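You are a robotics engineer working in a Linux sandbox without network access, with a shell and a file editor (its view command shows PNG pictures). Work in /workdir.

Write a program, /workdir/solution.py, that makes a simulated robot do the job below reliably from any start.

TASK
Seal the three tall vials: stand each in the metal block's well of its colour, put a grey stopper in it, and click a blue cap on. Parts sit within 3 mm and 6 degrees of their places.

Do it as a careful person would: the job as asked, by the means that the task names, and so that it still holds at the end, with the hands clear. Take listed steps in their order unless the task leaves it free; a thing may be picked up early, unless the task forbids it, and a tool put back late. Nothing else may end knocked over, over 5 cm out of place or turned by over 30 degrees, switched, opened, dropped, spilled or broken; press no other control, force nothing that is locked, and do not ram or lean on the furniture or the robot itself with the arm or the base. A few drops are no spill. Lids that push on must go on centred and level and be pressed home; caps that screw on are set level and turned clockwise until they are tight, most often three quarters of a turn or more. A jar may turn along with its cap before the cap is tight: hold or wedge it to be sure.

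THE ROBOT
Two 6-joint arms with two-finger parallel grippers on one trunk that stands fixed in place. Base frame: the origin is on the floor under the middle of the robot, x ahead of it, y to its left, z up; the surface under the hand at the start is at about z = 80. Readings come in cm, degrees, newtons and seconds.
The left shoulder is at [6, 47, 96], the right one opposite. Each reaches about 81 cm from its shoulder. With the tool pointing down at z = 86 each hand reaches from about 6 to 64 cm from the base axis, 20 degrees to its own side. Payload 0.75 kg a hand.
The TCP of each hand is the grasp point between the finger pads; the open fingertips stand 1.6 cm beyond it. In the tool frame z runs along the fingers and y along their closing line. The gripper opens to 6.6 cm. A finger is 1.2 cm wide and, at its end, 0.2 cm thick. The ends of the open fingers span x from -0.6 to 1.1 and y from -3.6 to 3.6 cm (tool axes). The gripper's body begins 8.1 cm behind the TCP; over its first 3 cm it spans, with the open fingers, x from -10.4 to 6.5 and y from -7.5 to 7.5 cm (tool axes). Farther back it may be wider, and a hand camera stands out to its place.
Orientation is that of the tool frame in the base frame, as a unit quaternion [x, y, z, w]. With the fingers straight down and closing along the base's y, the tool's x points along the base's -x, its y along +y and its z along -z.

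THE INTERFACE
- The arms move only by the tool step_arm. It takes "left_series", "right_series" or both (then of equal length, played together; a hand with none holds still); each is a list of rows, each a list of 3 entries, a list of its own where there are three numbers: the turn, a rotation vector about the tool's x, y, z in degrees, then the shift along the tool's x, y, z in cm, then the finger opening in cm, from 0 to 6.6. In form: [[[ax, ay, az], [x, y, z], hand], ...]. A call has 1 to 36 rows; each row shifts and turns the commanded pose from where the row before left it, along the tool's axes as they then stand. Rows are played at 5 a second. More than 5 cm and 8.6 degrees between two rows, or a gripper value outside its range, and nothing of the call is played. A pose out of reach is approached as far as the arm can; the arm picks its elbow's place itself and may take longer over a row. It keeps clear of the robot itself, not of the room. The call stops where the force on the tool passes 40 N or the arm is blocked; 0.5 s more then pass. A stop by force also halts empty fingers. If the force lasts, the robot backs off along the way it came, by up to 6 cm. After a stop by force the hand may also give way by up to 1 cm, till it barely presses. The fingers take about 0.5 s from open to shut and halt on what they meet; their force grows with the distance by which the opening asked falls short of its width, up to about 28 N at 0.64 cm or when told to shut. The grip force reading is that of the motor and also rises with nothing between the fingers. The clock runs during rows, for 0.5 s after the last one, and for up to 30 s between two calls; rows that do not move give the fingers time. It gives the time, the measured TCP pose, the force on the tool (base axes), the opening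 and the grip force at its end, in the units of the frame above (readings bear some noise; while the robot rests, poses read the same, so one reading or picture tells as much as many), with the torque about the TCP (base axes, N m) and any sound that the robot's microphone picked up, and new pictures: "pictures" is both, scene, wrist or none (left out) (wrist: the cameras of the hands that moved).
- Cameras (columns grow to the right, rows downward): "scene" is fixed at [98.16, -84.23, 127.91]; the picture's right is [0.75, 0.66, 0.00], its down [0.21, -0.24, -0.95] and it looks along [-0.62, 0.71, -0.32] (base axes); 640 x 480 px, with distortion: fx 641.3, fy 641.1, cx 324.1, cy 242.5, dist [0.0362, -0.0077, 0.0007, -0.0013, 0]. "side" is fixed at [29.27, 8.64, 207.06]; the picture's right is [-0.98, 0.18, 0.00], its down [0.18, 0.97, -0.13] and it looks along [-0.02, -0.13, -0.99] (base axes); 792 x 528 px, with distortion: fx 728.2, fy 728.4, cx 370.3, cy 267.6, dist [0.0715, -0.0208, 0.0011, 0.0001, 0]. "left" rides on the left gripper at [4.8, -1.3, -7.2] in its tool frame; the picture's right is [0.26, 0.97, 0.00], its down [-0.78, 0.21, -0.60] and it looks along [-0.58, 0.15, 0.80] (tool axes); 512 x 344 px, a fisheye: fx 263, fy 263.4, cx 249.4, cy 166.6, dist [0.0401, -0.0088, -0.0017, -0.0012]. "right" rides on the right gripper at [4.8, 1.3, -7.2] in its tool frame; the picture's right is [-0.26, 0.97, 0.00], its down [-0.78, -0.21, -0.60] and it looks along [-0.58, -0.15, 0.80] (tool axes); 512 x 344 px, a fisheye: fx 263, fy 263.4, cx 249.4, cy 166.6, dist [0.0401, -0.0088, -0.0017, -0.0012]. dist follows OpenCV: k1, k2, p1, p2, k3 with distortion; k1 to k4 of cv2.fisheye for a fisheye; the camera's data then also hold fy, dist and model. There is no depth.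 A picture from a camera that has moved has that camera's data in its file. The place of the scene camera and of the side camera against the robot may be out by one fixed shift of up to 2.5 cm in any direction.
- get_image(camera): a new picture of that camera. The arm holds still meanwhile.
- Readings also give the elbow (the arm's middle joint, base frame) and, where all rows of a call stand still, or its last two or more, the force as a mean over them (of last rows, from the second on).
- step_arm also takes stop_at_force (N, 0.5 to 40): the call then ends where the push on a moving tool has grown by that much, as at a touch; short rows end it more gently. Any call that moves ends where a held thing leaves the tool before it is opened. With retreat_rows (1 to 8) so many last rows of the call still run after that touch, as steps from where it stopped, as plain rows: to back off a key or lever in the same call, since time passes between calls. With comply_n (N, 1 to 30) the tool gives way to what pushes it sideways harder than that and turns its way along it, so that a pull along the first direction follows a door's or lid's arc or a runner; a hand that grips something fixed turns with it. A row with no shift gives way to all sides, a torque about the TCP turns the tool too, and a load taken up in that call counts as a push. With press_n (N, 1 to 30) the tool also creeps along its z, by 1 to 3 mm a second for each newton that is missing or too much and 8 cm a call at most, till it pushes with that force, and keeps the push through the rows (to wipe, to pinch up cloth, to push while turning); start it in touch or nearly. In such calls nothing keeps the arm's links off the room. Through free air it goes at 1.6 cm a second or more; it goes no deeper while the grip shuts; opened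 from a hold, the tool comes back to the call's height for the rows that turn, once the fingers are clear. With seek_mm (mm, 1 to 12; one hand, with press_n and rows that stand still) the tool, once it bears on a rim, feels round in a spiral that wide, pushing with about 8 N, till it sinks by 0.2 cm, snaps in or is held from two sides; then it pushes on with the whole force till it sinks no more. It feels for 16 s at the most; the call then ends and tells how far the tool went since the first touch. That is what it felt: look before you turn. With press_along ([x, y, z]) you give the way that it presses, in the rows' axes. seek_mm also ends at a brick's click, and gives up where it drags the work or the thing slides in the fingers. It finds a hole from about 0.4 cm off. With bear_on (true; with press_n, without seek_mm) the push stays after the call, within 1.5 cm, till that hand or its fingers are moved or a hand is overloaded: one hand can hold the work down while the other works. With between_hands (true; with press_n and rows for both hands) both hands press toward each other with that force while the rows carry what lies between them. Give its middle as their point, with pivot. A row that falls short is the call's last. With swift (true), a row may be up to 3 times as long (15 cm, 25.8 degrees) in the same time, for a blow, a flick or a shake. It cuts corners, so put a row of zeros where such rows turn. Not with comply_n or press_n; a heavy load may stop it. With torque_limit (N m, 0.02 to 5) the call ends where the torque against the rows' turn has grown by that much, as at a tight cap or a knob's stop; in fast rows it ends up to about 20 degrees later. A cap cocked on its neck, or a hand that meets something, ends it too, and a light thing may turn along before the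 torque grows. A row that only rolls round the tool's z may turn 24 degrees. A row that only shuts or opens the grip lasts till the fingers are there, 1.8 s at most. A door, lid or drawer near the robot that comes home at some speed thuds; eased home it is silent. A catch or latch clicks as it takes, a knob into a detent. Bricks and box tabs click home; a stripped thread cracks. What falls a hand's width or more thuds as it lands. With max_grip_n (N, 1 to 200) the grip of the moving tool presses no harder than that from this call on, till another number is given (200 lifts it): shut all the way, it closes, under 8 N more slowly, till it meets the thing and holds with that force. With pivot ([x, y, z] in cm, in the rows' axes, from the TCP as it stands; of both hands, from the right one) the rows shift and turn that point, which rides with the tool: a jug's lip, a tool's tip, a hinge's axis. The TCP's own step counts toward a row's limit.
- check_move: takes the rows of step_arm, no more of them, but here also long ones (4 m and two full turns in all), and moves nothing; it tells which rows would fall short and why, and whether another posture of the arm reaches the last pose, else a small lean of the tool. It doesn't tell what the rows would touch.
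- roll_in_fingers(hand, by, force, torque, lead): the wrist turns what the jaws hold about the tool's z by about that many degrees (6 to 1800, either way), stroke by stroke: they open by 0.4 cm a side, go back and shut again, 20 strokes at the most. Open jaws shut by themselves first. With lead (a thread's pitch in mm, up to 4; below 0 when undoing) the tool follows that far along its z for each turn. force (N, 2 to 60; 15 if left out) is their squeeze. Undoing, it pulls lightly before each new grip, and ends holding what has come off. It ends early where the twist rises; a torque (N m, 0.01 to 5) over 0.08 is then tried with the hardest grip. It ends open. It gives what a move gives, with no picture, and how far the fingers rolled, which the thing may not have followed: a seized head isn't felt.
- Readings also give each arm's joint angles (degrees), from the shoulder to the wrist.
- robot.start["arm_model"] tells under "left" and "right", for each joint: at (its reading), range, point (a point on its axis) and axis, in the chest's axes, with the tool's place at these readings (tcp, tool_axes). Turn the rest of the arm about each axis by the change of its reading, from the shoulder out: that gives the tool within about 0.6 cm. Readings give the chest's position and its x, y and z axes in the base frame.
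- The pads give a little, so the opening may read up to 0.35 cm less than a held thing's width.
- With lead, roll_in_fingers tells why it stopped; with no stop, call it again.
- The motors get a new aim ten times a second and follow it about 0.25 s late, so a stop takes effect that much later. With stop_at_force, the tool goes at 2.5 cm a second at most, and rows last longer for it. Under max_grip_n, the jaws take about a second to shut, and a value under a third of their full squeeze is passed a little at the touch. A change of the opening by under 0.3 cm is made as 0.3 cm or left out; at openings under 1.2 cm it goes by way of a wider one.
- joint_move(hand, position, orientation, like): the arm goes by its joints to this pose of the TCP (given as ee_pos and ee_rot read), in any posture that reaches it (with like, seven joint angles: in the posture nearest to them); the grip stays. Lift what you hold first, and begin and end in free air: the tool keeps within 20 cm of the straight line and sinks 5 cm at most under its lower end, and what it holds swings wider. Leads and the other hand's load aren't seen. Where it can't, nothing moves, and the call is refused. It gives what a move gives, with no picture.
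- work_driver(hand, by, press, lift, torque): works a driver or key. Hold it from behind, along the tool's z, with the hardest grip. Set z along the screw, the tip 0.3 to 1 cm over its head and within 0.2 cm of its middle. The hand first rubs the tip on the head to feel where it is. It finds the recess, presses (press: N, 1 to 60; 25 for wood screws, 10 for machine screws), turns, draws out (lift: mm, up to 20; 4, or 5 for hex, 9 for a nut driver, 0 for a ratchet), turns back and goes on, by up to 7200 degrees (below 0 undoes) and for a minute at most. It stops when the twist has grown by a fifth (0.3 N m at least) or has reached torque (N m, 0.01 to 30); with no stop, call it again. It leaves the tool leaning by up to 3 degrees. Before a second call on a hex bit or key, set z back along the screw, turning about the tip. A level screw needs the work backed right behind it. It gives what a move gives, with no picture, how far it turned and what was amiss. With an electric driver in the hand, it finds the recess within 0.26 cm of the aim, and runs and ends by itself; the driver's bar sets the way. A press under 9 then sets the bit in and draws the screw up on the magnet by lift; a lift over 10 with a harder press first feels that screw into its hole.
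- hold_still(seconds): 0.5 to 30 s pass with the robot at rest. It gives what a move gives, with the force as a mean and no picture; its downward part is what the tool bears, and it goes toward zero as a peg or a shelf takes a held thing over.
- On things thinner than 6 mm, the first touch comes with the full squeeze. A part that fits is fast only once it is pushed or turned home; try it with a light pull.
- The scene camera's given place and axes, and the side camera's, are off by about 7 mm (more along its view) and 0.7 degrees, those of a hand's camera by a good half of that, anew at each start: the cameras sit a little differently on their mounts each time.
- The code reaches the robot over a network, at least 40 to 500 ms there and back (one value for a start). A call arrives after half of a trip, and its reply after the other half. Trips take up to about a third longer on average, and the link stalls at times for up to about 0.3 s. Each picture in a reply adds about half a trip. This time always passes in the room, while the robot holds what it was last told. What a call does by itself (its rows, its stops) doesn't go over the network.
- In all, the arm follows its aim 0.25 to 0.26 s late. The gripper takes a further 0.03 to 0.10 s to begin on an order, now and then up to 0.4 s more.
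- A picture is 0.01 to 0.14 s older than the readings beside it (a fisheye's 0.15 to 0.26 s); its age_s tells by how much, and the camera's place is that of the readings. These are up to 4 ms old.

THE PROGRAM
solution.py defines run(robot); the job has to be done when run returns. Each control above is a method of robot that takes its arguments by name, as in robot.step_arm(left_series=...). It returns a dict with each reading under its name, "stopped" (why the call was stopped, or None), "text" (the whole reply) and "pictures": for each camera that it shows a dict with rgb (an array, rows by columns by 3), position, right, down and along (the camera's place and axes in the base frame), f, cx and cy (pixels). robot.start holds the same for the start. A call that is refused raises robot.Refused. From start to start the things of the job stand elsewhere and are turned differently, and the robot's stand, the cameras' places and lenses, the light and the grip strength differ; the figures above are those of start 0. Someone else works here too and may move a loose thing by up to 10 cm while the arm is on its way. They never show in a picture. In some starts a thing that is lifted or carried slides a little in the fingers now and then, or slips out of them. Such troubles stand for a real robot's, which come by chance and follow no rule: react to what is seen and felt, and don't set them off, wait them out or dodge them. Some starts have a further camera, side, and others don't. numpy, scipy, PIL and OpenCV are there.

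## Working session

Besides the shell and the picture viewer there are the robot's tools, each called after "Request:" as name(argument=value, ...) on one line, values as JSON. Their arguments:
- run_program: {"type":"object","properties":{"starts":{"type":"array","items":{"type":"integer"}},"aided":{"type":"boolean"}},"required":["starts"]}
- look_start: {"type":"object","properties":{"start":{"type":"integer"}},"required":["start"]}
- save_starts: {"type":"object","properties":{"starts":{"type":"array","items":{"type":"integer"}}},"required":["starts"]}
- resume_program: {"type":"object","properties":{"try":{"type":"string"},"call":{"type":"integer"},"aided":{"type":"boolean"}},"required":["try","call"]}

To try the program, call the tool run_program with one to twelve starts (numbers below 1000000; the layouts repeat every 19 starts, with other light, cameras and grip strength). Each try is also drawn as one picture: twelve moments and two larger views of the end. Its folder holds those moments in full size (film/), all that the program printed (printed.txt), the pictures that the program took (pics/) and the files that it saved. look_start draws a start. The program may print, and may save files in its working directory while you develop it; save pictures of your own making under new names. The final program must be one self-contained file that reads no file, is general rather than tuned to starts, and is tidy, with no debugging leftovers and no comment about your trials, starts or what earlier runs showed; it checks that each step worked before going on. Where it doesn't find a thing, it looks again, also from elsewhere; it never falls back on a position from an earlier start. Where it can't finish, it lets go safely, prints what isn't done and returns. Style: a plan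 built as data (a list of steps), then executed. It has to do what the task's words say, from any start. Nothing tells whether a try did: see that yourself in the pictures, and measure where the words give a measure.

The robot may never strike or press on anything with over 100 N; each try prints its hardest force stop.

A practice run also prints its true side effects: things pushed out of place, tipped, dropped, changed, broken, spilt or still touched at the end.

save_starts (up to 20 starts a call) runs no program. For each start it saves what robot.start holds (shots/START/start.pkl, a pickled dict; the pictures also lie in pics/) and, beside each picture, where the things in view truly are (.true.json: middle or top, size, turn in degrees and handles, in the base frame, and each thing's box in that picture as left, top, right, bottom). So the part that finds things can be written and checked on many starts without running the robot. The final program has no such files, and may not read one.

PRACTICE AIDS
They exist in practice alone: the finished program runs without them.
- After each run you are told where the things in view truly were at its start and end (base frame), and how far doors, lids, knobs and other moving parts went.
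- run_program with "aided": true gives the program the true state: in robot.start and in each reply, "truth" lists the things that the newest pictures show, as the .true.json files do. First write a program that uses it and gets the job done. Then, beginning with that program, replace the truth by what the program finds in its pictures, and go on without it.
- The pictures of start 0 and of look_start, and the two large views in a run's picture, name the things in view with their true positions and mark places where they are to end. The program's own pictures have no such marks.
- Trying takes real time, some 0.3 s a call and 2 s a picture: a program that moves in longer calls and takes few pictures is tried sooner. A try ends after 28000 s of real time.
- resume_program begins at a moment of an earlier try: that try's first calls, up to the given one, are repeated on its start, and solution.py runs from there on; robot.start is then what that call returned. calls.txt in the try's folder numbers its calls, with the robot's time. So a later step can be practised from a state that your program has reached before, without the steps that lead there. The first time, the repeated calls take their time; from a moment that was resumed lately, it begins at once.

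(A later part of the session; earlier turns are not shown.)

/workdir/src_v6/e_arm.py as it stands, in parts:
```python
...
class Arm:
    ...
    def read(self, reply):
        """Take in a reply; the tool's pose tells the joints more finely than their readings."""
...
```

Request:
run_program(starts=[2,5,8,11,13,15], aided=true)

```text
start 2: the program ran to its end; ended at 882 s after 567 calls; force stops 0; side effects: none; picture: runs/034_start2/film.png
truly, at the start (base frame, cm): sealing block middle [46.0, 19.2, 81.4], turned -97.0 degrees; wood headspace vial middle [30.2, 45.0, 83.7], turned 65.0 degrees; rubber stopper middle [47.1, -3.6, 80.7], turned 128.0 degrees; cork headspace vial middle [37.5, 18.4, 83.7], turned -61.0 degrees; rubber stopper middle [29.2, -5.5, 80.7], turned 99.0 degrees; resin headspace vial middle [43.9, 46.2, 83.7], turned -18.0 degrees; rubber stopper middle [33.4, -5.3, 80.7], turned 4.0 degrees; snap cap middle [29.3, 3.4, 80.7], turned -32.0 degrees; snap cap middle [36.7, 10.6, 80.7], turned 13.0 degrees; snap cap middle [27.6, 23.1, 80.7], turned 23.0 degrees; stopper holder middle [40.0, -3.0, 80.4], turned -90.0 degrees; bench cloth middle [60.8, -10.2, 80.1], its own corners [[50.5, -0.2, 80.1], [50.6, -19.9, 80.1], [70.4, -19.9, 80.1], [70.3, -0.2, 80.1]], 100% lying open; vial holder middle [36.5, 35.0, 80.8], turned -90.0 degrees
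truly, at the end (base frame, cm): sealing block middle [46.0, 19.2, 81.4], turned -97.0 degrees; wood headspace vial middle [46.6, 24.6, 84.6], turned 0.0 degrees; rubber stopper middle [46.6, 24.6, 88.2], turned 129.0 degrees; cork headspace vial middle [46.0, 19.1, 84.6], turned -82.0 degrees; rubber stopper middle [45.3, 13.7, 88.2], turned 55.0 degrees; resin headspace vial middle [45.3, 13.7, 84.6], turned -57.0 degrees; rubber stopper middle [46.0, 19.1, 88.2], turned 107.0 degrees; snap cap middle [45.3, 13.7, 88.5], turned -30.0 degrees; snap cap middle [46.6, 24.6, 88.5], turned -37.0 degrees; snap cap middle [46.0, 19.1, 88.5], turned 7.0 degrees; vial holder middle [36.5, 35.0, 80.8], turned -90.0 degrees
truly, parts that move: top drawer slides from 0 (shut) to 445 (open) mm: 0 at the start, 0 to 0 on the way, 0 at the end; balance power key slides from 0 (shut) to 2 (open) mm: -0 at the start, -0 to -0 on the way, -0 at the end; tare key slides from 0 (shut) to 2 (open) mm: -0 at the start, -0 to -0 on the way, -0 at the end; second drawer slides from 0 (shut) to 445 (open) mm: 0 at the start, 0 to 0 on the way, 0 at the end
the block has been moved
the vial is no longer there
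the vial is no longer there
the stopper is no longer there
the block has been moved
the block has been moved
the cap is no longer there
the cap is no longer there

start 5: the program ran to its end; ended at 1230 s after 703 calls; force stops 0; side effects: none; picture: runs/034_start5/film.png
truly, at the start (base frame, cm): sealing block middle [45.8, -3.2, 81.4], turned -105.0 degrees; wood headspace vial middle [44.4, 10.6, 83.7], turned 10.0 degrees; rubber stopper middle [33.4, -2.5, 80.7], turned -87.0 degrees; cork headspace vial middle [31.9, 2.4, 83.7], turned 21.0 degrees; rubber stopper middle [30.7, -11.5, 80.7], turned 146.0 degrees; resin headspace vial middle [38.0, 28.1, 83.7], turned -125.0 degrees; rubber stopper middle [43.8, -22.3, 80.7], turned -10.0 degrees; snap cap middle [29.5, -29.2, 80.7], turned -37.0 degrees; snap cap middle [36.9, 2.5, 80.7], turned -109.0 degrees; snap cap middle [48.7, -17.9, 80.7], turned 167.0 degrees; vial holder middle [36.5, 15.0, 80.8], turned -90.0 degrees; stopper holder middle [40.0, -23.0, 80.4], turned -90.0 degrees; bench cloth middle [60.8, -30.2, 80.1], its own corners [[50.5, -20.2, 80.1], [50.6, -39.9, 80.1], [70.4, -39.9, 80.1], [70.3, -20.1, 80.1]], 100% lying open; bowl of water middle [60.0, 20.0, 82.5], turned -90.0 degrees; sponge middle [74.8, -38.3, 81.6]
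truly, at the end (base frame, cm): sealing block middle [45.8, -3.2, 81.4], turned -105.0 degrees; wood headspace vial middle [47.2, 2.0, 84.6], turned 5.0 degrees; rubber stopper middle [47.2, 2.0, 88.2], turned -124.0 degrees; cork headspace vial middle [45.8, -3.3, 84.6], turned 1.0 degrees; rubber stopper middle [44.3, -8.6, 88.2], turned -128.0 degrees; resin headspace vial middle [44.3, -8.6, 84.6], turned 179.0 degrees; rubber stopper middle [45.8, -3.3, 88.2], turned 34.0 degrees; snap cap middle [44.3, -8.6, 88.5], turned -29.0 degrees; snap cap middle [45.8, -3.3, 88.5], turned -109.0 degrees; snap cap middle [47.2, 2.0, 88.5], turned -170.0 degrees; stopper holder middle [40.0, -23.0, 80.4], turned -90.0 degrees
truly, parts that move: balance power key slides from 0 (shut) to 2 (open) mm: -0 at the start, -0 to -0 on the way, -0 at the end; tare key slides from 0 (shut) to 2 (open) mm: -0 at the start, -0 to -0 on the way, -0 at the end; third drawer slides from 0 (shut) to 445 (open) mm: 0 at the start, 0 to 0 on the way, 0 at the end
the block has been moved
the vial is no longer there
the stopper is no longer there
the stopper is no longer there
the stopper is no longer there
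the block has been moved
the cap is no longer there

start 8: the program ran to its end; ended at 1161 s after 658 calls; force stops 0; side effects: none; picture: runs/034_start8/film.png
truly, at the start (base frame, cm): sealing block middle [42.3, 11.4, 81.4], turned 105.0 degrees; wood headspace vial middle [29.6, 7.6, 83.7], turned -14.0 degrees; rubber stopper middle [24.0, -6.9, 80.7], turned 83.0 degrees; cork headspace vial middle [25.5, 19.0, 83.7], turned 159.0 degrees; rubber stopper middle [41.8, 26.1, 80.7], turned 62.0 degrees; resin headspace vial middle [39.2, 35.6, 83.7], turned 51.0 degrees; rubber stopper middle [40.8, -1.0, 80.7], turned 161.0 degrees; snap cap middle [25.3, 14.0, 80.7], turned 150.0 degrees; snap cap middle [34.2, 8.5, 80.7], turned -92.0 degrees; snap cap middle [27.1, -2.5, 80.7], turned -161.0 degrees; stopper holder middle [35.0, -8.0, 80.4], turned -90.0 degrees; vial holder middle [31.5, 30.0, 80.8], turned -90.0 degrees; bowl of water middle [55.0, 35.0, 82.5], turned -90.0 degrees; bench cloth middle [55.8, -15.2, 80.1], its own corners [[45.5, -5.2, 80.1], [45.6, -24.9, 80.1], [65.4, -24.9, 80.1], [65.3, -5.2, 80.1]], 100% lying open; balance power key middle [69.2, 48.2, 86.8], slid to -0.0 (shut 0.0, open 0.2); tare key middle [69.2, 51.0, 86.8], slid to -0.0 (shut 0.0, open 0.2)
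truly, at the end (base frame, cm): sealing block middle [42.3, 11.4, 81.4], turned 105.0 degrees; wood headspace vial middle [43.7, 6.2, 84.6], turned 2.0 degrees; rubber stopper middle [42.3, 11.5, 88.2], turned -127.0 degrees; cork headspace vial middle [42.4, 11.5, 84.6], turned 171.0 degrees; rubber stopper middle [40.9, 16.8, 88.2], turned -53.0 degrees; resin headspace vial middle [40.9, 16.7, 84.6], turned 30.0 degrees; rubber stopper middle [43.7, 6.2, 88.2], turned -179.0 degrees; snap cap middle [42.3, 11.5, 88.5], turned 147.0 degrees; snap cap middle [43.7, 6.2, 88.5], turned -121.0 degrees; snap cap middle [40.9, 16.7, 88.5], turned -146.0 degrees; vial holder middle [31.5, 30.0, 80.8], turned -90.0 degrees
truly, parts that move: balance power key slides from 0 (shut) to 2 (open) mm: -0 at the start, -0 to -0 on the way, -0 at the end; tare key slides from 0 (shut) to 2 (open) mm: -0 at the start, -0 to -0 on the way, -0 at the end
the block has been moved
the vial is no longer there
the block has been moved
the stopper is no longer there
the stopper is no longer there
the stopper is no longer there
there is no room to stand a toppled stopper up
the cap is no longer there

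start 11: the program ran to its end; ended at 1092 s after 615 calls; force stops 0; side effects: none; picture: runs/034_start11/film.png
truly, at the start (base frame, cm): sealing block middle [46.2, 16.4, 81.4], turned 99.0 degrees; wood headspace vial middle [26.0, 28.5, 83.7], turned -86.0 degrees; rubber stopper middle [33.4, 8.2, 80.7], turned -93.0 degrees; cork headspace vial middle [33.7, -3.6, 83.7], turned -168.0 degrees; rubber stopper middle [34.3, 15.5, 80.7], turned -8.0 degrees; resin headspace vial middle [43.7, 35.3, 83.7], turned 175.0 degrees; rubber stopper middle [33.7, -14.4, 80.7], turned 55.0 degrees; snap cap middle [41.4, 3.6, 80.7], turned 121.0 degrees; snap cap middle [28.2, -4.0, 80.7], turned -39.0 degrees; snap cap middle [46.4, -7.2, 80.7], turned -154.0 degrees; stopper holder middle [40.0, -8.0, 80.4], turned -90.0 degrees; vial holder middle [36.5, 30.0, 80.8], turned -90.0 degrees; bench cloth middle [60.8, -15.2, 80.1], its own corners [[50.5, -5.2, 80.1], [50.6, -24.9, 80.1], [70.4, -24.9, 80.1], [70.3, -5.1, 80.1]], 100% lying open; bowl of water middle [60.0, 35.0, 82.5], turned -90.0 degrees
truly, at the end (base frame, cm): sealing block middle [46.2, 16.4, 81.4], turned 99.0 degrees; wood headspace vial middle [47.0, 10.9, 84.6], turned -93.0 degrees; rubber stopper middle [46.2, 16.4, 88.2], turned -36.0 degrees; cork headspace vial middle [46.2, 16.4, 84.6], turned -143.0 degrees; rubber stopper middle [47.0, 10.9, 88.2], turned -21.0 degrees; resin headspace vial middle [45.3, 21.8, 84.6], turned 143.0 degrees; rubber stopper middle [45.3, 21.8, 88.2], turned 161.0 degrees; snap cap middle [46.2, 16.4, 88.5], turned -176.0 degrees; snap cap middle [45.3, 21.8, 88.5], turned -15.0 degrees; snap cap middle [47.0, 10.9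, 88.5], turned -163.0 degrees; vial holder middle [36.5, 30.0, 80.8], turned -90.0 degrees
truly, parts that move: top drawer slides from 0 (shut) to 445 (open) mm: 0 at the start, 0 to 0 on the way, 0 at the end; balance power key slides from 0 (shut) to 2 (open) mm: -0 at the start, -0 to -0 on the way, -0 at the end
the block has been moved
the vial is no longer there
the block has been moved
the stopper is no longer there
the stopper is no longer there
the block has been moved
the cap is no longer there

start 13: the program ran to its end; ended at 1143 s after 648 calls; force stops 0; side effects: none; picture: runs/034_start13/film.png
truly, at the start (base frame, cm): sealing block middle [42.7, -1.3, 81.4], turned -86.0 degrees; wood headspace vial middle [29.4, -1.0, 83.7], turned 57.0 degrees; rubber stopper middle [25.1, 0.1, 80.7], turned 112.0 degrees; cork headspace vial middle [24.6, 19.9, 83.7], turned -120.0 degrees; rubber stopper middle [31.2, -19.8, 80.7], turned -115.0 degrees; resin headspace vial middle [27.7, 6.4, 83.7], turned 119.0 degrees; rubber stopper middle [35.3, -1.4, 80.7], turned -122.0 degrees; snap cap middle [40.7, 15.2, 80.7], turned -69.0 degrees; snap cap middle [41.6, -21.3, 80.7], turned -56.0 degrees; snap cap middle [25.5, -24.3, 80.7], turned 129.0 degrees; vial holder middle [31.5, 20.0, 80.8], turned -90.0 degrees; stopper holder middle [35.0, -18.0, 80.4], turned -90.0 degrees; bowl of water middle [55.0, 25.0, 82.5], turned -90.0 degrees; bench cloth middle [55.8, -25.2, 80.1], its own corners [[45.5, -15.2, 80.1], [45.6, -34.9, 80.1], [65.4, -34.9, 80.1], [65.3, -15.2, 80.1]], 100% lying open; marker pen middle [73.5, 15.0, 80.9], turned -78.0 degrees
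truly, at the end (base frame, cm): sealing block middle [42.7, -1.3, 81.4], turned -86.0 degrees; wood headspace vial middle [42.3, 4.2, 84.6], turned 89.0 degrees; rubber stopper middle [42.3, 4.2, 88.2], turned 67.0 degrees; cork headspace vial middle [42.6, -1.3, 84.6], turned -118.0 degrees; rubber stopper middle [43.1, -6.7, 88.2], turned 115.0 degrees; resin headspace vial middle [43.1, -6.7, 84.6], turned 106.0 degrees; rubber stopper middle [42.6, -1.3, 88.2], turned -88.0 degrees; snap cap middle [43.1, -6.7, 88.5], turned -118.0 degrees; snap cap middle [42.3, 4.2, 88.5], turned 1.0 degrees; snap cap middle [42.6, -1.3, 88.5], turned 137.0 degrees; vial holder middle [31.5, 20.0, 80.8], turned -90.0 degrees; stopper holder middle [35.0, -18.0, 80.4], turned -90.0 degrees
truly, parts that move: right glass door slides from 0 (shut) to 150 (open) mm: 0 at the start, 0 to 0 on the way, 0 at the end; balance power key slides from 0 (shut) to 2 (open) mm: -0 at the start, -0 to -0 on the way, -0 at the end; tare key slides from 0 (shut) to 2 (open) mm: -0 at the start, -0 to -0 on the way, -0 at the end
the vial is no longer there
the vial is no longer there
the stopper is no longer there
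the cap is no longer there
the block has been moved

start 15: the program ran to its end; ended at 1054 s after 677 calls; force stops 0; side effects: none; picture: runs/034_start15/film.png
truly, at the start (base frame, cm): sealing block middle [51.9, 10.9, 81.4], turned -97.0 degrees; wood headspace vial middle [51.9, 38.1, 83.7], turned -104.0 degrees; rubber stopper middle [44.7, 3.7, 80.7], turned 135.0 degrees; cork headspace vial middle [34.1, 35.9, 83.7], turned 112.0 degrees; rubber stopper middle [32.8, -8.6, 80.7], turned -166.0 degrees; resin headspace vial middle [35.4, 14.3, 83.7], turned 41.0 degrees; rubber stopper middle [33.7, -2.8, 80.7], turned 42.0 degrees; snap cap middle [42.7, 18.5, 80.7], turned 101.0 degrees; snap cap middle [38.3, 7.2, 80.7], turned -47.0 degrees; snap cap middle [53.6, -11.1, 80.7], turned -30.0 degrees; vial holder middle [41.5, 30.0, 80.8], turned -90.0 degrees; stopper holder middle [45.0, -8.0, 80.4], turned -90.0 degrees
truly, at the end (base frame, cm): sealing block middle [51.9, 10.9, 81.4], turned -97.0 degrees; wood headspace vial middle [52.5, 16.3, 84.6], turned -147.0 degrees; rubber stopper middle [51.9, 10.9, 88.2], turned -4.0 degrees; cork headspace vial middle [51.8, 10.9, 84.6], turned 78.0 degrees; rubber stopper middle [51.2, 5.5, 88.2], turned -168.0 degrees; resin headspace vial middle [51.2, 5.4, 84.6], turned 41.0 degrees; rubber stopper middle [52.6, 16.3, 88.2], turned -125.0 degrees; snap cap middle [52.5, 16.3, 88.5], turned 105.0 degrees; snap cap middle [51.2, 5.4, 88.5], turned -60.0 degrees; snap cap middle [51.8, 10.9, 88.5], turned -5.0 degrees; vial holder middle [41.5, 30.0, 80.8], turned -90.0 degrees
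truly, parts that move: top drawer slides from 0 (shut) to 445 (open) mm: 0 at the start, 0 to 0 on the way, 0 at the end; balance power key slides from 0 (shut) to 2 (open) mm: -0 at the start, -0 to -0 on the way, -0 at the end; tare key slides from 0 (shut) to 2 (open) mm: -0 at the start, -0 to -0 on the way, -0 at the end
the vial is no longer there
the block has been moved
the vial is no longer there
the stopper is no longer there
the stopper is no longer there
the stopper is no longer there
the block has been moved
the cap is no longer there
the block has been moved
```

```bash
cd /workdir && python3 - <<'E'
import glob,re,numpy as np
np.set_printoptions(precision=2,suppress=True)
arr=lambda s:np.array(s.replace(',',' ').split(),float)
for f in sorted(glob.glob('runs/03[34]_*/log.txt')):
    L=open(f).read().split('\n')
    for i,l in enumerate(L):
        if l.startswith('== lie_of'):
            B=re.findall(r'\[([^\[\]]*)\]',l); at,ax=arr(B[0]),arr(B[1]); tilt=l.split(',')[-1].strip(' )')
            nxt=[x for x in L[i+1:i+40] if x.startswith('  fix stopper')][:3]
            d=np.linalg.norm((arr(re.findall(r'\[([^\[\]]*)\]',nxt[-1])[0])-at)[:2]) if nxt else -1
            print(f[5:16].strip('/l'),'up' if ax[2]>.9 else 'TOP',tilt,'%.2f'%d,end=' | ')
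E
```

```text
033_start1 up 0 0.13 | 033_start1 up 0 0.07 | 033_start10 up 0 0.07 | 033_start14 up 0 0.13 | 033_start14 up 0 0.12 | 033_start16 up 0 0.09 | 033_start18 up 0 0.16 | 033_start18 up 0 0.14 | 033_start3 up 0 0.06 | 033_start4 up 0 0.15 | 033_start4 up 0 0.09 | 033_start6 up 0 9.23 | 033_start6 up 0 0.12 | 033_start6 up 0 0.11 | 034_start11 TOP 66 0.05 | 034_start11 up 0 0.19 | 034_start11 TOP 66 0.11 | 034_start11 up 0 0.25 | 034_start13 TOP 66 0.04 | 034_start13 TOP 66 0.42 | 034_start13 up 0 0.25 | 034_start13 up 0 0.20 | 034_start15 TOP 66 0.06 | 034_start15 up 0 11.51 | 034_start15 TOP 66 0.12 | 034_start15 up 0 0.36 | 034_start15 up 0 0.14 | 034_start2 TOP 66 0.14 | 034_start2 up 0 0.25 | 034_start5 TOP 66 0.18 | 034_start5 up 0 0.34 | 034_start5 TOP 66 0.16 | 034_start5 up 0 27.40 | 034_start5 up 0 0.08 | 034_start8 up 0 0.16 | 034_start8 TOP 66 0.19 | 034_start8 up 0 0.22 | 034_start8 TOP 66 1.51 | 034_start8 TOP 66 0.13 | 034_start8 up 0 0.18 | 
```

```bash
cd /workdir && awk 'length>100{print FILENAME": "FNR": "length}' src/*.py; cat src/*.py > solution.py && python3 -m py_compile solution.py && md5sum solution.py && cp solution.py tmp/final_candidate.py && cp -r src src_v7 && grep -nE "truth|aided|shim|/workdir|open\(|pickle" solution.py; wc -l solution.py
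```

```text
affbe644ebce157635034c049aeeeba3  solution.py
1667 solution.py
```

Request:
run_program(starts=[79,80,81,82,83,84,85])

```text
start 79: the program ran to its end; ended at 734 s after 455 calls; force stops 0; side effects: none; picture: runs/035_start79/film.png
truly, at the start (base frame, cm): sealing block middle [54.0, -8.3, 81.4], turned -102.0 degrees; wood headspace vial middle [32.3, -9.9, 83.7], turned 107.0 degrees; rubber stopper middle [51.8, -26.5, 80.7], turned -29.0 degrees; cork headspace vial middle [34.5, -2.7, 83.7], turned 127.0 degrees; rubber stopper middle [32.3, -30.9, 80.7], turned 86.0 degrees; resin headspace vial middle [51.5, 14.1, 83.7], turned 149.0 degrees; rubber stopper middle [50.2, -31.0, 80.7], turned -92.0 degrees; snap cap middle [42.9, -8.2, 80.7], turned 102.0 degrees; snap cap middle [43.1, -1.0, 80.7], turned -1.0 degrees; snap cap middle [37.7, -17.0, 80.7], turned -132.0 degrees; vial holder middle [41.5, 15.0, 80.8], turned -90.0 degrees; stopper holder middle [45.0, -23.0, 80.4], turned -90.0 degrees; bowl of water middle [65.0, 20.0, 82.5], turned -90.0 degrees; bench cloth middle [65.8, -30.2, 80.1], its own corners [[55.5, -20.2, 80.1], [55.6, -39.9, 80.1], [75.4, -39.9, 80.1], [75.3, -20.1, 80.1]], 100% lying open
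truly, at the end (base frame, cm): sealing block middle [54.0, -8.2, 81.4], turned -102.0 degrees; wood headspace vial middle [55.1, -2.8, 84.6], turned 94.0 degrees; rubber stopper middle [54.0, -8.2, 88.2], turned 1.0 degrees; cork headspace vial middle [54.0, -8.2, 84.6], turned 110.0 degrees; rubber stopper middle [52.8, -13.7, 88.2], turned 101.0 degrees; resin headspace vial middle [52.8, -13.7, 84.6], turned 105.0 degrees; rubber stopper middle [55.1, -2.8, 88.2], turned -52.0 degrees; snap cap middle [55.1, -2.8, 88.5], turned 107.0 degrees; snap cap middle [54.0, -8.2, 88.5], turned 8.0 degrees; snap cap middle [52.8, -13.7, 88.5], turned -130.0 degrees; stopper holder middle [45.0, -23.0, 80.4], turned -90.0 degrees
truly, parts that move: balance power key slides from 0 (shut) to 2 (open) mm: -0 at the start, -0 to -0 on the way, -0 at the end; tare key slides from 0 (shut) to 2 (open) mm: -0 at the start, -0 to -0 on the way, -0 at the end

start 80: the program ran to its end; ended at 643 s after 410 calls; force stops 0; side effects: none; picture: runs/035_start80/film.png
truly, at the start (base frame, cm): sealing block middle [51.7, -8.8, 81.4], turned 4.0 degrees; wood headspace vial middle [39.0, 3.5, 83.7], turned -18.0 degrees; rubber stopper middle [36.4, -24.4, 80.7], turned 165.0 degrees; cork headspace vial middle [49.5, 21.3, 83.7], turned 131.0 degrees; rubber stopper middle [38.3, -12.1, 80.7], turned -17.0 degrees; resin headspace vial middle [50.8, 8.0, 83.7], turned -157.0 degrees; rubber stopper middle [38.6, -16.2, 80.7], turned 137.0 degrees; snap cap middle [38.4, -2.0, 80.7], turned -48.0 degrees; snap cap middle [46.6, 0.2, 80.7], turned -169.0 degrees; snap cap middle [33.1, -1.7, 80.7], turned 70.0 degrees; vial holder middle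 [41.5, 15.0, 80.8], turned -90.0 degrees; stopper holder middle [45.0, -23.0, 80.4], turned -90.0 degrees; bench cloth middle [65.8, -30.2, 80.1], its own corners [[55.5, -20.2, 80.1], [55.6, -39.9, 80.1], [75.4, -39.9, 80.1], [75.3, -20.2, 80.1]], 100% lying open
truly, at the end (base frame, cm): sealing block middle [51.7, -8.8, 81.4], turned 4.0 degrees; wood headspace vial middle [46.2, -9.3, 84.6], turned -33.0 degrees; rubber stopper middle [46.2, -9.3, 88.2], turned 168.0 degrees; cork headspace vial middle [51.7, -8.8, 84.6], turned 131.0 degrees; rubber stopper middle [57.1, -8.4, 88.2], turned -67.0 degrees; resin headspace vial middle [57.1, -8.3, 84.6], turned 151.0 degrees; rubber stopper middle [51.7, -8.9, 88.2], turned 123.0 degrees; snap cap middle [51.7, -8.8, 88.5], turned -33.0 degrees; snap cap middle [57.1, -8.3, 88.5], turned -140.0 degrees; snap cap middle [46.2, -9.3, 88.5], turned 45.0 degrees; stopper holder middle [45.0, -23.0, 80.4], turned -90.0 degrees
truly, parts that move: balance power key slides from 0 (shut) to 2 (open) mm: -0 at the start, -0 to -0 on the way, -0 at the end; tare key slides from 0 (shut) to 2 (open) mm: -0 at the start, -0 to -0 on the way, -0 at the end

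start 81: the program ran to its end; ended at 902 s after 501 calls; force stops 0; side effects: none; picture: runs/035_start81/film.png
truly, at the start (base frame, cm): sealing block middle [45.8, -3.2, 81.4], turned -105.0 degrees; wood headspace vial middle [44.4, 10.6, 83.7], turned 10.0 degrees; rubber stopper middle [33.4, -2.5, 80.7], turned -87.0 degrees; cork headspace vial middle [31.9, 2.4, 83.7], turned 21.0 degrees; rubber stopper middle [30.7, -11.5, 80.7], turned 146.0 degrees; resin headspace vial middle [38.0, 28.0, 83.7], turned -125.0 degrees; rubber stopper middle [43.8, -22.3, 80.7], turned -10.0 degrees; snap cap middle [29.5, -29.2, 80.7], turned -37.0 degrees; snap cap middle [36.9, 2.5, 80.7], turned -109.0 degrees; snap cap middle [48.7, -17.9, 80.7], turned 167.0 degrees; vial holder middle [36.5, 15.0, 80.8], turned -90.0 degrees; stopper holder middle [40.0, -23.0, 80.4], turned -90.0 degrees; bowl of water middle [60.0, 20.0, 82.5], turned -90.0 degrees
truly, at the end (base frame, cm): sealing block middle [45.8, -3.2, 81.4], turned -105.0 degrees; wood headspace vial middle [47.2, 2.1, 84.6], turned -2.0 degrees; rubber stopper middle [44.3, -8.6, 88.2], turned -124.0 degrees; cork headspace vial middle [45.8, -3.3, 84.6], turned 10.0 degrees; rubber stopper middle [47.2, 2.1, 88.2], turned 148.0 degrees; resin headspace vial middle [44.3, -8.6, 84.6], turned -174.0 degrees; rubber stopper middle [45.8, -3.3, 88.2], turned 50.0 degrees; snap cap middle [44.3, -8.6, 88.5], turned -29.0 degrees; snap cap middle [47.2, 2.1, 88.5], turned -91.0 degrees; snap cap middle [45.8, -3.3, 88.5], turned -179.0 degrees; stopper holder middle [40.0, -23.0, 80.4], turned -90.0 degrees
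truly, parts that move: balance power key slides from 0 (shut) to 2 (open) mm: -0 at the start, -0 to -0 on the way, -0 at the end; tare key slides from 0 (shut) to 2 (open) mm: -0 at the start, -0 to -0 on the way, -0 at the end
the stopper is no longer there

start 82: the program ran to its end; ended at 636 s after 395 calls; force stops 0; side effects: none; picture: runs/035_start82/film.png
truly, at the start (base frame, cm): sealing block middle [40.5, 18.3, 81.4], turned -84.0 degrees; wood headspace vial middle [22.4, 27.6, 83.7], turned -64.0 degrees; rubber stopper middle [28.2, 21.2, 80.7], turned -170.0 degrees; cork headspace vial middle [38.6, 39.3, 83.7], turned 7.0 degrees; rubber stopper middle [28.6, -5.0, 80.7], turned 132.0 degrees; resin headspace vial middle [38.4, 31.5, 83.7], turned -32.0 degrees; rubber stopper middle [28.5, 4.1, 80.7], turned 105.0 degrees; snap cap middle [41.5, 5.6, 80.7], turned -40.0 degrees; snap cap middle [42.5, -6.5, 80.7], turned 5.0 degrees; snap cap middle [25.0, 8.8, 80.7], turned 70.0 degrees; stopper holder middle [35.0, -3.0, 80.4], turned -90.0 degrees; bench cloth middle [55.8, -10.2, 80.1], its own corners [[45.5, -0.2, 80.1], [45.6, -19.9, 80.1], [65.4, -19.9, 80.1], [65.3, -0.2, 80.1]], 100% lying open; vial holder middle [31.5, 35.0, 80.8], turned -90.0 degrees; bowl of water middle [55.0, 40.0, 82.5], turned -90.0 degrees; sponge middle [69.7, -18.3, 81.6]
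truly, at the end (base frame, cm): sealing block middle [40.5, 18.3, 81.4], turned -84.0 degrees; wood headspace vial middle [39.9, 23.8, 84.6], turned -73.0 degrees; rubber stopper middle [40.5, 18.4, 88.2], turned -134.0 degrees; cork headspace vial middle [40.5, 18.3, 84.6], turned -27.0 degrees; rubber stopper middle [39.9, 23.8, 88.2], turned 143.0 degrees; resin headspace vial middle [41.2, 12.9, 84.6], turned -50.0 degrees; rubber stopper middle [41.2, 12.9, 88.2], turned 109.0 degrees; snap cap middle [40.5, 18.3, 88.5], turned -61.0 degrees; snap cap middle [39.9, 23.8, 88.5], turned 17.0 degrees; snap cap middle [41.2, 12.9, 88.5], turned 80.0 degrees; vial holder middle [31.5, 35.0, 80.8], turned -90.0 degrees; bowl of water middle [55.0, 40.0, 82.5], turned -90.0 degrees
truly, parts that move: tare key slides from 0 (shut) to 2 (open) mm: -0 at the start, -0 to -0 on the way, -0 at the end

start 83: the program ran to its end; ended at 685 s after 446 calls; force stops 0; side effects: none; picture: runs/035_start83/film.png
truly, at the start (base frame, cm): sealing block middle [42.6, 5.1, 81.4], turned -93.0 degrees; wood headspace vial middle [29.8, 9.4, 83.7], turned -26.0 degrees; rubber stopper middle [26.2, 17.3, 80.7], turned 169.0 degrees; cork headspace vial middle [34.8, 9.9, 83.7], turned 107.0 degrees; rubber stopper middle [23.6, -3.8, 80.7], turned -10.0 degrees; resin headspace vial middle [40.5, 18.4, 83.7], turned 35.0 degrees; rubber stopper middle [35.9, 4.3, 80.7], turned -13.0 degrees; snap cap middle [40.8, -22.6, 80.7], turned -128.0 degrees; snap cap middle [43.1, -13.7, 80.7], turned 18.0 degrees; snap cap middle [29.8, 2.0, 80.7], turned 43.0 degrees; stopper holder middle [35.0, -13.0, 80.4], turned -90.0 degrees; vial holder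 middle [31.5, 25.0, 80.8], turned -90.0 degrees; bench cloth middle [55.8, -20.2, 80.1], its own corners [[45.5, -10.2, 80.1], [45.6, -29.9, 80.1], [65.4, -29.9, 80.1], [65.3, -10.1, 80.1]], 100% lying open; bowl of water middle [55.0, 30.0, 82.5], turned -90.0 degrees
truly, at the end (base frame, cm): sealing block middle [42.6, 5.1, 81.4], turned -93.0 degrees; wood headspace vial middle [42.9, 10.6, 84.6], turned -33.0 degrees; rubber stopper middle [42.5, 5.1, 88.2], turned 115.0 degrees; cork headspace vial middle [42.5, 5.1, 84.6], turned 61.0 degrees; rubber stopper middle [42.9, 10.6, 88.2], turned -4.0 degrees; resin headspace vial middle [42.3, -0.3, 84.6], turned 23.0 degrees; rubber stopper middle [42.3, -0.4, 88.2], turned -69.0 degrees; snap cap middle [42.9, 10.6, 88.5], turned -94.0 degrees; snap cap middle [42.3, -0.3, 88.5], turned 28.0 degrees; snap cap middle [42.5, 5.1, 88.5], turned 37.0 degrees; vial holder middle [31.5, 25.0, 80.8], turned -90.0 degrees
truly, parts that move: balance power key slides from 0 (shut) to 2 (open) mm: -0 at the start, -0 to -0 on the way, -0 at the end; tare key slides from 0 (shut) to 2 (open) mm: -0 at the start, -0 to -0 on the way, -0 at the end
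the cap is no longer there

start 84: the program ran to its end; ended at 586 s after 394 calls; force stops 0; side effects: none; picture: runs/035_start84/film.png
truly, at the start (base frame, cm): sealing block middle [42.3, 11.5, 81.4], turned 105.0 degrees; wood headspace vial middle [29.6, 7.6, 83.7], turned -14.0 degrees; rubber stopper middle [24.0, -6.9, 80.7], turned 83.0 degrees; cork headspace vial middle [25.5, 19.0, 83.7], turned 159.0 degrees; rubber stopper middle [41.8, 26.1, 80.7], turned 62.0 degrees; resin headspace vial middle [39.2, 35.6, 83.7], turned 51.0 degrees; rubber stopper middle [40.8, -1.0, 80.7], turned 161.0 degrees; snap cap middle [25.3, 14.0, 80.7], turned 150.0 degrees; snap cap middle [34.2, 8.5, 80.7], turned -92.0 degrees; snap cap middle [27.1, -2.5, 80.7], turned -161.0 degrees; stopper holder middle [35.0, -8.0, 80.4], turned -90.0 degrees; bench cloth middle [55.8, -15.2, 80.1], its own corners [[45.5, -5.2, 80.1], [45.6, -24.9, 80.1], [65.4, -24.9, 80.1], [65.3, -5.1, 80.1]], 100% lying open; vial holder middle [31.5, 30.0, 80.8], turned -90.0 degrees; sponge middle [69.8, -23.3, 81.6]; bowl of water middle [55.0, 35.0, 82.5], turned -90.0 degrees
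truly, at the end (base frame, cm): sealing block middle [42.3, 11.4, 81.4], turned 105.0 degrees; wood headspace vial middle [43.8, 6.1, 84.6], turned -3.0 degrees; rubber stopper middle [42.3, 11.4, 88.2], turned 128.0 degrees; cork headspace vial middle [42.3, 11.4, 84.6], turned 168.0 degrees; rubber stopper middle [40.8, 16.7, 88.2], turned 74.0 degrees; resin headspace vial middle [40.8, 16.7, 84.6], turned 34.0 degrees; rubber stopper middle [43.8, 6.1, 88.2], turned -177.0 degrees; snap cap middle [42.3, 11.4, 88.5], turned 165.0 degrees; snap cap middle [43.8, 6.1, 88.5], turned -116.0 degrees; snap cap middle [40.8, 16.7, 88.5], turned -146.0 degrees; vial holder middle [31.5, 30.0, 80.8], turned -90.0 degrees
truly, parts that move: balance power key slides from 0 (shut) to 2 (open) mm: -0 at the start, -0 to -0 on the way, -0 at the end; tare key slides from 0 (shut) to 2 (open) mm: -0 at the start, -0 to -0 on the way, -0 at the end

start 85: the program ran to its end; ended at 772 s after 437 calls; force stops 0; side effects: none; picture: runs/035_start85/film.png
truly, at the start (base frame, cm): sealing block middle [37.0, 5.9, 81.4], turned -91.0 degrees; wood headspace vial middle [39.2, 24.3, 83.7], turned 44.0 degrees; rubber stopper middle [28.8, -8.3, 80.7], turned -144.0 degrees; cork headspace vial middle [48.0, 19.2, 83.7], turned -121.0 degrees; rubber stopper middle [47.3, -21.9, 80.7], turned -34.0 degrees; resin headspace vial middle [48.3, 27.8, 83.7], turned 32.0 degrees; rubber stopper middle [48.5, -16.8, 80.7], turned -161.0 degrees; snap cap middle [29.7, 1.1, 80.7], turned 12.0 degrees; snap cap middle [29.9, -16.2, 80.7], turned -142.0 degrees; snap cap middle [44.6, 0.7, 80.7], turned -77.0 degrees; stopper holder middle [40.0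, -13.0, 80.4], turned -90.0 degrees; vial holder middle [35.3, 25.0, 80.8], turned -102.0 degrees; bench cloth middle [60.8, -20.2, 80.1], its own corners [[50.5, -10.2, 80.1], [50.6, -29.9, 80.1], [70.4, -29.9, 80.1], [70.3, -10.1, 80.1]], 100% lying open
truly, at the end (base frame, cm): sealing block middle [37.0, 5.9, 81.4], turned -91.0 degrees; wood headspace vial middle [37.1, 11.4, 84.6], turned 23.0 degrees; rubber stopper middle [37.1, 11.4, 88.2], turned -127.0 degrees; cork headspace vial middle [36.9, 6.0, 84.6], turned -150.0 degrees; rubber stopper middle [36.9, 6.0, 88.2], turned -5.0 degrees; resin headspace vial middle [36.9, 0.3, 84.6], turned 3.0 degrees; rubber stopper middle [36.9, 0.4, 88.2], turned -148.0 degrees; snap cap middle [36.9, 0.3, 88.5], turned 41.0 degrees; snap cap middle [37.1, 11.4, 88.5], turned -74.0 degrees; snap cap middle [36.9, 6.0, 88.5], turned -29.0 degrees; vial holder middle [35.0, 25.1, 80.8], turned -101.0 degrees
truly, parts that move: right glass door slides from 0 (shut) to 150 (open) mm: 0 at the start, 0 to 0 on the way, 0 at the end; balance power key slides from 0 (shut) to 2 (open) mm: -0 at the start, -0 to -0 on the way, -0 at the end; tare key slides from 0 (shut) to 2 (open) mm: -0 at the start, -0 to -0 on the way, -0 at the end
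the cap is no longer there
```

Request:
run_program(starts=[86,87,88,89,90,91])

```text
start 86: the program ran to its end; ended at 634 s after 415 calls; force stops 0; side effects: none; picture: runs/036_start86/film.png
truly, at the start (base frame, cm): sealing block middle [40.7, 12.9, 81.4], turned -15.0 degrees; wood headspace vial middle [35.2, 31.0, 83.7], turned 11.0 degrees; rubber stopper middle [53.0, 20.6, 80.7], turned -98.0 degrees; cork headspace vial middle [48.7, 33.3, 83.7], turned -98.0 degrees; rubber stopper middle [52.9, -6.2, 80.7], turned 132.0 degrees; resin headspace vial middle [48.0, 40.2, 83.7], turned 99.0 degrees; rubber stopper middle [37.7, -1.6, 80.7], turned -89.0 degrees; snap cap middle [35.8, -6.9, 80.7], turned 127.0 degrees; snap cap middle [53.7, 13.0, 80.7], turned -76.0 degrees; snap cap middle [50.7, 3.3, 80.7], turned 110.0 degrees; stopper holder middle [45.0, -8.0, 80.4], turned -90.0 degrees; vial holder middle [41.5, 30.0, 80.8], turned -90.0 degrees; bowl of water middle [65.0, 35.0, 82.5], turned -90.0 degrees; bench cloth middle [65.8, -15.2, 80.1], its own corners [[55.5, -5.2, 80.1], [55.6, -24.9, 80.1], [75.4, -24.9, 80.1], [75.3, -5.1, 80.1]], 100% lying open
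truly, at the end (base frame, cm): sealing block middle [40.7, 12.9, 81.4], turned -15.0 degrees; wood headspace vial middle [35.4, 14.2, 84.6], turned -4.0 degrees; rubber stopper middle [40.7, 12.9, 88.2], turned -110.0 degrees; cork headspace vial middle [40.8, 12.9, 84.6], turned -121.0 degrees; rubber stopper middle [35.4, 14.2, 88.2], turned 163.0 degrees; resin headspace vial middle [46.0, 11.5, 84.6], turned 45.0 degrees; rubber stopper middle [46.0, 11.5, 88.2], turned -64.0 degrees; snap cap middle [46.0, 11.5, 88.5], turned 158.0 degrees; snap cap middle [40.8, 12.9, 88.5], turned -16.0 degrees; snap cap middle [35.4, 14.2, 88.5], turned 98.0 degrees; vial holder middle [41.5, 30.0, 80.8], turned -90.0 degrees
truly, parts that move: balance power key slides from 0 (shut) to 2 (open) mm: -0 at the start, -0 to -0 on the way, -0 at the end; tare key slides from 0 (shut) to 2 (open) mm: -0 at the start, -0 to -0 on the way, -0 at the end
the cap is no longer there

start 87: the program ran to its end; ended at 643 s after 442 calls; force stops 0; side effects: none; picture: runs/036_start87/film.png
truly, at the start (base frame, cm): sealing block middle [46.2, 16.4, 81.4], turned 99.0 degrees; wood headspace vial middle [26.0, 28.5, 83.7], turned -86.0 degrees; rubber stopper middle [33.4, 8.2, 80.7], turned -93.0 degrees; cork headspace vial middle [33.7, -3.6, 83.7], turned -168.0 degrees; rubber stopper middle [34.3, 15.5, 80.7], turned -8.0 degrees; resin headspace vial middle [43.7, 35.3, 83.7], turned 175.0 degrees; rubber stopper middle [33.7, -14.4, 80.7], turned 55.0 degrees; snap cap middle [41.4, 3.6, 80.7], turned 121.0 degrees; snap cap middle [28.2, -4.0, 80.7], turned -39.0 degrees; snap cap middle [46.4, -7.2, 80.7], turned -154.0 degrees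; vial holder middle [36.5, 30.0, 80.8], turned -90.0 degrees; stopper holder middle [40.0, -8.0, 80.4], turned -90.0 degrees; bowl of water middle [60.0, 35.0, 82.5], turned -90.0 degrees; bench cloth middle [60.8, -15.2, 80.1], its own corners [[50.5, -5.2, 80.1], [50.6, -24.9, 80.1], [70.4, -24.9, 80.1], [70.3, -5.1, 80.1]], 100% lying open
truly, at the end (base frame, cm): sealing block middle [46.2, 16.4, 81.4], turned 99.0 degrees; wood headspace vial middle [47.0, 10.9, 84.6], turned -86.0 degrees; rubber stopper middle [46.1, 16.3, 88.2], turned -82.0 degrees; cork headspace vial middle [46.1, 16.3, 84.6], turned -154.0 degrees; rubber stopper middle [47.0, 10.9, 88.2], turned -13.0 degrees; resin headspace vial middle [45.3, 21.8, 84.6], turned 140.0 degrees; rubber stopper middle [45.3, 21.7, 88.2], turned 89.0 degrees; snap cap middle [46.1, 16.3, 88.5], turned -175.0 degrees; snap cap middle [47.0, 10.9, 88.5], turned -24.0 degrees; snap cap middle [45.3, 21.8, 88.5], turned -88.0 degrees; vial holder middle [36.5, 30.0, 80.8], turned -90.0 degrees
truly, parts that move: balance power key slides from 0 (shut) to 2 (open) mm: -0 at the start, -0 to -0 on the way, -0 at the end; tare key slides from 0 (shut) to 2 (open) mm: -0 at the start, -0 to -0 on the way, -0 at the end
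the cap is no longer there

start 88: the program ran to its end; ended at 680 s after 410 calls; force stops 0; side effects: none; picture: runs/036_start88/film.png
truly, at the start (base frame, cm): sealing block middle [48.6, 1.7, 81.4], turned 76.0 degrees; wood headspace vial middle [32.9, -6.2, 83.7], turned 55.0 degrees; rubber stopper middle [27.3, -4.4, 80.7], turned -171.0 degrees; cork headspace vial middle [33.1, -0.2, 83.7], turned -167.0 degrees; rubber stopper middle [33.5, -20.9, 80.7], turned 112.0 degrees; resin headspace vial middle [42.9, 15.4, 83.7], turned 115.0 degrees; rubber stopper middle [28.1, -12.5, 80.7], turned -3.0 degrees; snap cap middle [38.6, 1.6, 80.7], turned 51.0 degrees; snap cap middle [35.7, 6.7, 80.7], turned 158.0 degrees; snap cap middle [47.6, -25.7, 80.7], turned 135.0 degrees; vial holder middle [36.5, 20.0, 80.8], turned -90.0 degrees; stopper holder middle [40.0, -18.0, 80.4], turned -90.0 degrees; bench cloth middle [60.8, -25.2, 80.1], its own corners [[50.5, -15.2, 80.1], [50.6, -34.9, 80.1], [70.4, -34.9, 80.1], [70.3, -15.2, 80.1]], 100% lying open; bowl of water middle [60.0, 25.0, 82.5], turned -90.0 degrees
truly, at the end (base frame, cm): sealing block middle [48.6, 1.7, 81.4], turned 76.0 degrees; wood headspace vial middle [47.2, -3.6, 84.6], turned 44.0 degrees; rubber stopper middle [49.8, 7.0, 88.2], turned -147.0 degrees; cork headspace vial middle [48.6, 1.7, 84.6], turned -152.0 degrees; rubber stopper middle [47.2, -3.6, 88.2], turned 116.0 degrees; resin headspace vial middle [49.8, 7.0, 84.6], turned 110.0 degrees; rubber stopper middle [48.6, 1.7, 88.2], turned -5.0 degrees; snap cap middle [48.6, 1.7, 88.5], turned 19.0 degrees; snap cap middle [49.8, 7.0, 88.5], turned 161.0 degrees; snap cap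 middle [47.2, -3.6, 88.5], turned 153.0 degrees; vial holder middle [36.5, 20.0, 80.8], turned -90.0 degrees
truly, parts that move: balance power key slides from 0 (shut) to 2 (open) mm: -0 at the start, -0 to -0 on the way, -0 at the end; tare key slides from 0 (shut) to 2 (open) mm: -0 at the start, -0 to -0 on the way, -0 at the end; third drawer slides from 0 (shut) to 445 (open) mm: 0 at the start, 0 to 0 on the way, 0 at the end

start 89: the program ran to its end; ended at 593 s after 409 calls; force stops 0; side effects: none; picture: runs/036_start89/film.png
truly, at the start (base frame, cm): sealing block middle [42.7, -1.3, 81.4], turned -86.0 degrees; wood headspace vial middle [29.4, -1.0, 83.7], turned 57.0 degrees; rubber stopper middle [25.1, 0.1, 80.7], turned 112.0 degrees; cork headspace vial middle [24.6, 19.9, 83.7], turned -120.0 degrees; rubber stopper middle [31.2, -19.8, 80.7], turned -115.0 degrees; resin headspace vial middle [27.7, 6.4, 83.7], turned 119.0 degrees; rubber stopper middle [35.3, -1.4, 80.7], turned -122.0 degrees; snap cap middle [40.7, 15.2, 80.7], turned -69.0 degrees; snap cap middle [41.6, -21.3, 80.7], turned -56.0 degrees; snap cap middle [25.5, -24.3, 80.7], turned 129.0 degrees; vial holder middle [31.5, 20.0, 80.8], turned -90.0 degrees; stopper holder middle [35.0, -18.0, 80.4], turned -90.0 degrees; bowl of water middle [55.0, 25.0, 82.5], turned -90.0 degrees; bench cloth middle [55.8, -25.2, 80.1], its own corners [[45.5, -15.2, 80.1], [45.6, -34.9, 80.1], [65.4, -34.9, 80.1], [65.3, -15.2, 80.1]], 100% lying open; sponge middle [69.7, -33.3, 81.6]; marker pen middle [73.5, 15.0, 80.9], turned -78.0 degrees
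truly, at the end (base frame, cm): sealing block middle [42.7, -1.3, 81.4], turned -86.0 degrees; wood headspace vial middle [42.2, 4.2, 84.6], turned 71.0 degrees; rubber stopper middle [42.2, 4.2, 88.2], turned 129.0 degrees; cork headspace vial middle [42.6, -1.3, 84.6], turned -117.0 degrees; rubber stopper middle [43.0, -6.7, 88.2], turned -54.0 degrees; resin headspace vial middle [43.0, -6.8, 84.6], turned 104.0 degrees; rubber stopper middle [42.6, -1.3, 88.2], turned -88.0 degrees; snap cap middle [42.2, 4.2, 88.5], turned -65.0 degrees; snap cap middle [43.0, -6.8, 88.5], turned -23.0 degrees; snap cap middle [42.6, -1.3, 88.5], turned 140.0 degrees; vial holder middle [31.5, 20.0, 80.8], turned -90.0 degrees; stopper holder middle [35.0, -18.0, 80.4], turned -90.0 degrees
truly, parts that move: balance power key slides from 0 (shut) to 2 (open) mm: -0 at the start, -0 to -0 on the way, -0 at the end; tare key slides from 0 (shut) to 2 (open) mm: -0 at the start, -0 to -0 on the way, -0 at the end; third drawer slides from 0 (shut) to 445 (open) mm: 0 at the start, 0 to 0 on the way, 0 at the end

start 90: the program ran to its end; ended at 740 s after 467 calls; force stops 0; side effects: none; picture: runs/036_start90/film.png
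truly, at the start (base frame, cm): sealing block middle [48.9, -0.9, 81.4], turned -102.0 degrees; wood headspace vial middle [48.1, 19.1, 83.7], turned -32.0 degrees; rubber stopper middle [29.5, 1.9, 80.7], turned -127.0 degrees; cork headspace vial middle [34.1, 4.3, 83.7], turned 124.0 degrees; rubber stopper middle [25.6, -16.4, 80.7], turned -50.0 degrees; resin headspace vial middle [47.6, 29.8, 83.7], turned -133.0 degrees; rubber stopper middle [30.8, -11.0, 80.7], turned 43.0 degrees; snap cap middle [26.8, 8.0, 80.7], turned -102.0 degrees; snap cap middle [36.3, -5.4, 80.7], turned 175.0 degrees; snap cap middle [47.5, -23.9, 80.7], turned -15.0 degrees; stopper holder middle [40.0, -18.0, 80.4], turned -90.0 degrees; vial holder middle [36.5, 20.0, 80.8], turned -90.0 degrees; bench cloth middle [60.8, -25.2, 80.1], its own corners [[50.5, -15.2, 80.1], [50.6, -34.9, 80.1], [70.4, -34.9, 80.1], [70.3, -15.2, 80.1]], 100% lying open; bowl of water middle [60.0, 25.0, 82.5], turned -90.0 degrees
truly, at the end (base frame, cm): sealing block middle [48.9, -0.9, 81.4], turned -102.0 degrees; wood headspace vial middle [50.0, 4.4, 84.6], turned -53.0 degrees; rubber stopper middle [50.0, 4.5, 88.2], turned -119.0 degrees; cork headspace vial middle [48.8, -0.9, 84.6], turned 118.0 degrees; rubber stopper middle [47.7, -6.3, 88.2], turned -62.0 degrees; resin headspace vial middle [47.7, -6.3, 84.6], turned 157.0 degrees; rubber stopper middle [48.9, -0.9, 88.2], turned 46.0 degrees; snap cap middle [48.8, -0.9, 88.5], turned -114.0 degrees; snap cap middle [50.0, 4.4, 88.5], turned 170.0 degrees; snap cap middle [47.7, -6.3, 88.5], turned 0.0 degrees; vial holder middle [36.5, 20.0, 80.8], turned -90.0 degrees; stopper holder middle [40.0, -18.0, 80.4], turned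 -90.0 degrees
truly, parts that move: balance power key slides from 0 (shut) to 2 (open) mm: -0 at the start, -0 to -0 on the way, -0 at the end; tare key slides from 0 (shut) to 2 (open) mm: -0 at the start, -0 to -0 on the way, -0 at the end; second drawer slides from 0 (shut) to 445 (open) mm: 0 at the start, 0 to 0 on the way, 0 at the end; right glass door slides from 0 (shut) to 150 (open) mm: 0 at the start, 0 to 0 on the way, 0 at the end; third drawer slides from 0 (shut) to 445 (open) mm: 0 at the start, 0 to 0 on the way, 0 at the end
the stopper isn't seen to sit in its place

start 91: the program ran to its end; ended at 580 s after 405 calls; force stops 0; side effects: none; picture: runs/036_start91/film.png
truly, at the start (base frame, cm): sealing block middle [51.9, 10.9, 81.4], turned -97.0 degrees; wood headspace vial middle [51.9, 38.1, 83.7], turned -104.0 degrees; rubber stopper middle [44.7, 3.7, 80.7], turned 135.0 degrees; cork headspace vial middle [34.1, 35.9, 83.7], turned 112.0 degrees; rubber stopper middle [32.8, -8.6, 80.7], turned -166.0 degrees; resin headspace vial middle [35.4, 14.3, 83.7], turned 41.0 degrees; rubber stopper middle [33.7, -2.8, 80.7], turned 42.0 degrees; snap cap middle [42.7, 18.5, 80.7], turned 101.0 degrees; snap cap middle [38.3, 7.2, 80.7], turned -47.0 degrees; snap cap middle [53.6, -11.1, 80.7], turned -30.0 degrees; stopper holder middle [45.0, -8.0, 80.4], turned -90.0 degrees; vial holder middle [41.5, 30.0, 80.8], turned -90.0 degrees
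truly, at the end (base frame, cm): sealing block middle [51.9, 10.9, 81.4], turned -97.0 degrees; wood headspace vial middle [52.5, 16.3, 84.6], turned -148.0 degrees; rubber stopper middle [51.1, 5.4, 88.2], turned 95.0 degrees; cork headspace vial middle [51.9, 10.9, 84.6], turned 71.0 degrees; rubber stopper middle [51.9, 10.9, 88.2], turned -175.0 degrees; resin headspace vial middle [51.1, 5.4, 84.6], turned 48.0 degrees; rubber stopper middle [52.5, 16.3, 88.2], turned 49.0 degrees; snap cap middle [52.5, 16.3, 88.5], turned 105.0 degrees; snap cap middle [51.9, 10.9, 88.5], turned -64.0 degrees; snap cap middle [51.1, 5.4, 88.5], turned -39.0 degrees; vial holder middle [41.5, 30.0, 80.8], turned -90.0 degrees
truly, parts that move: right glass door slides from 0 (shut) to 150 (open) mm: 0 at the start, 0 to 0 on the way, 0 at the end; balance power key slides from 0 (shut) to 2 (open) mm: -0 at the start, -0 to -0 on the way, -0 at the end
```

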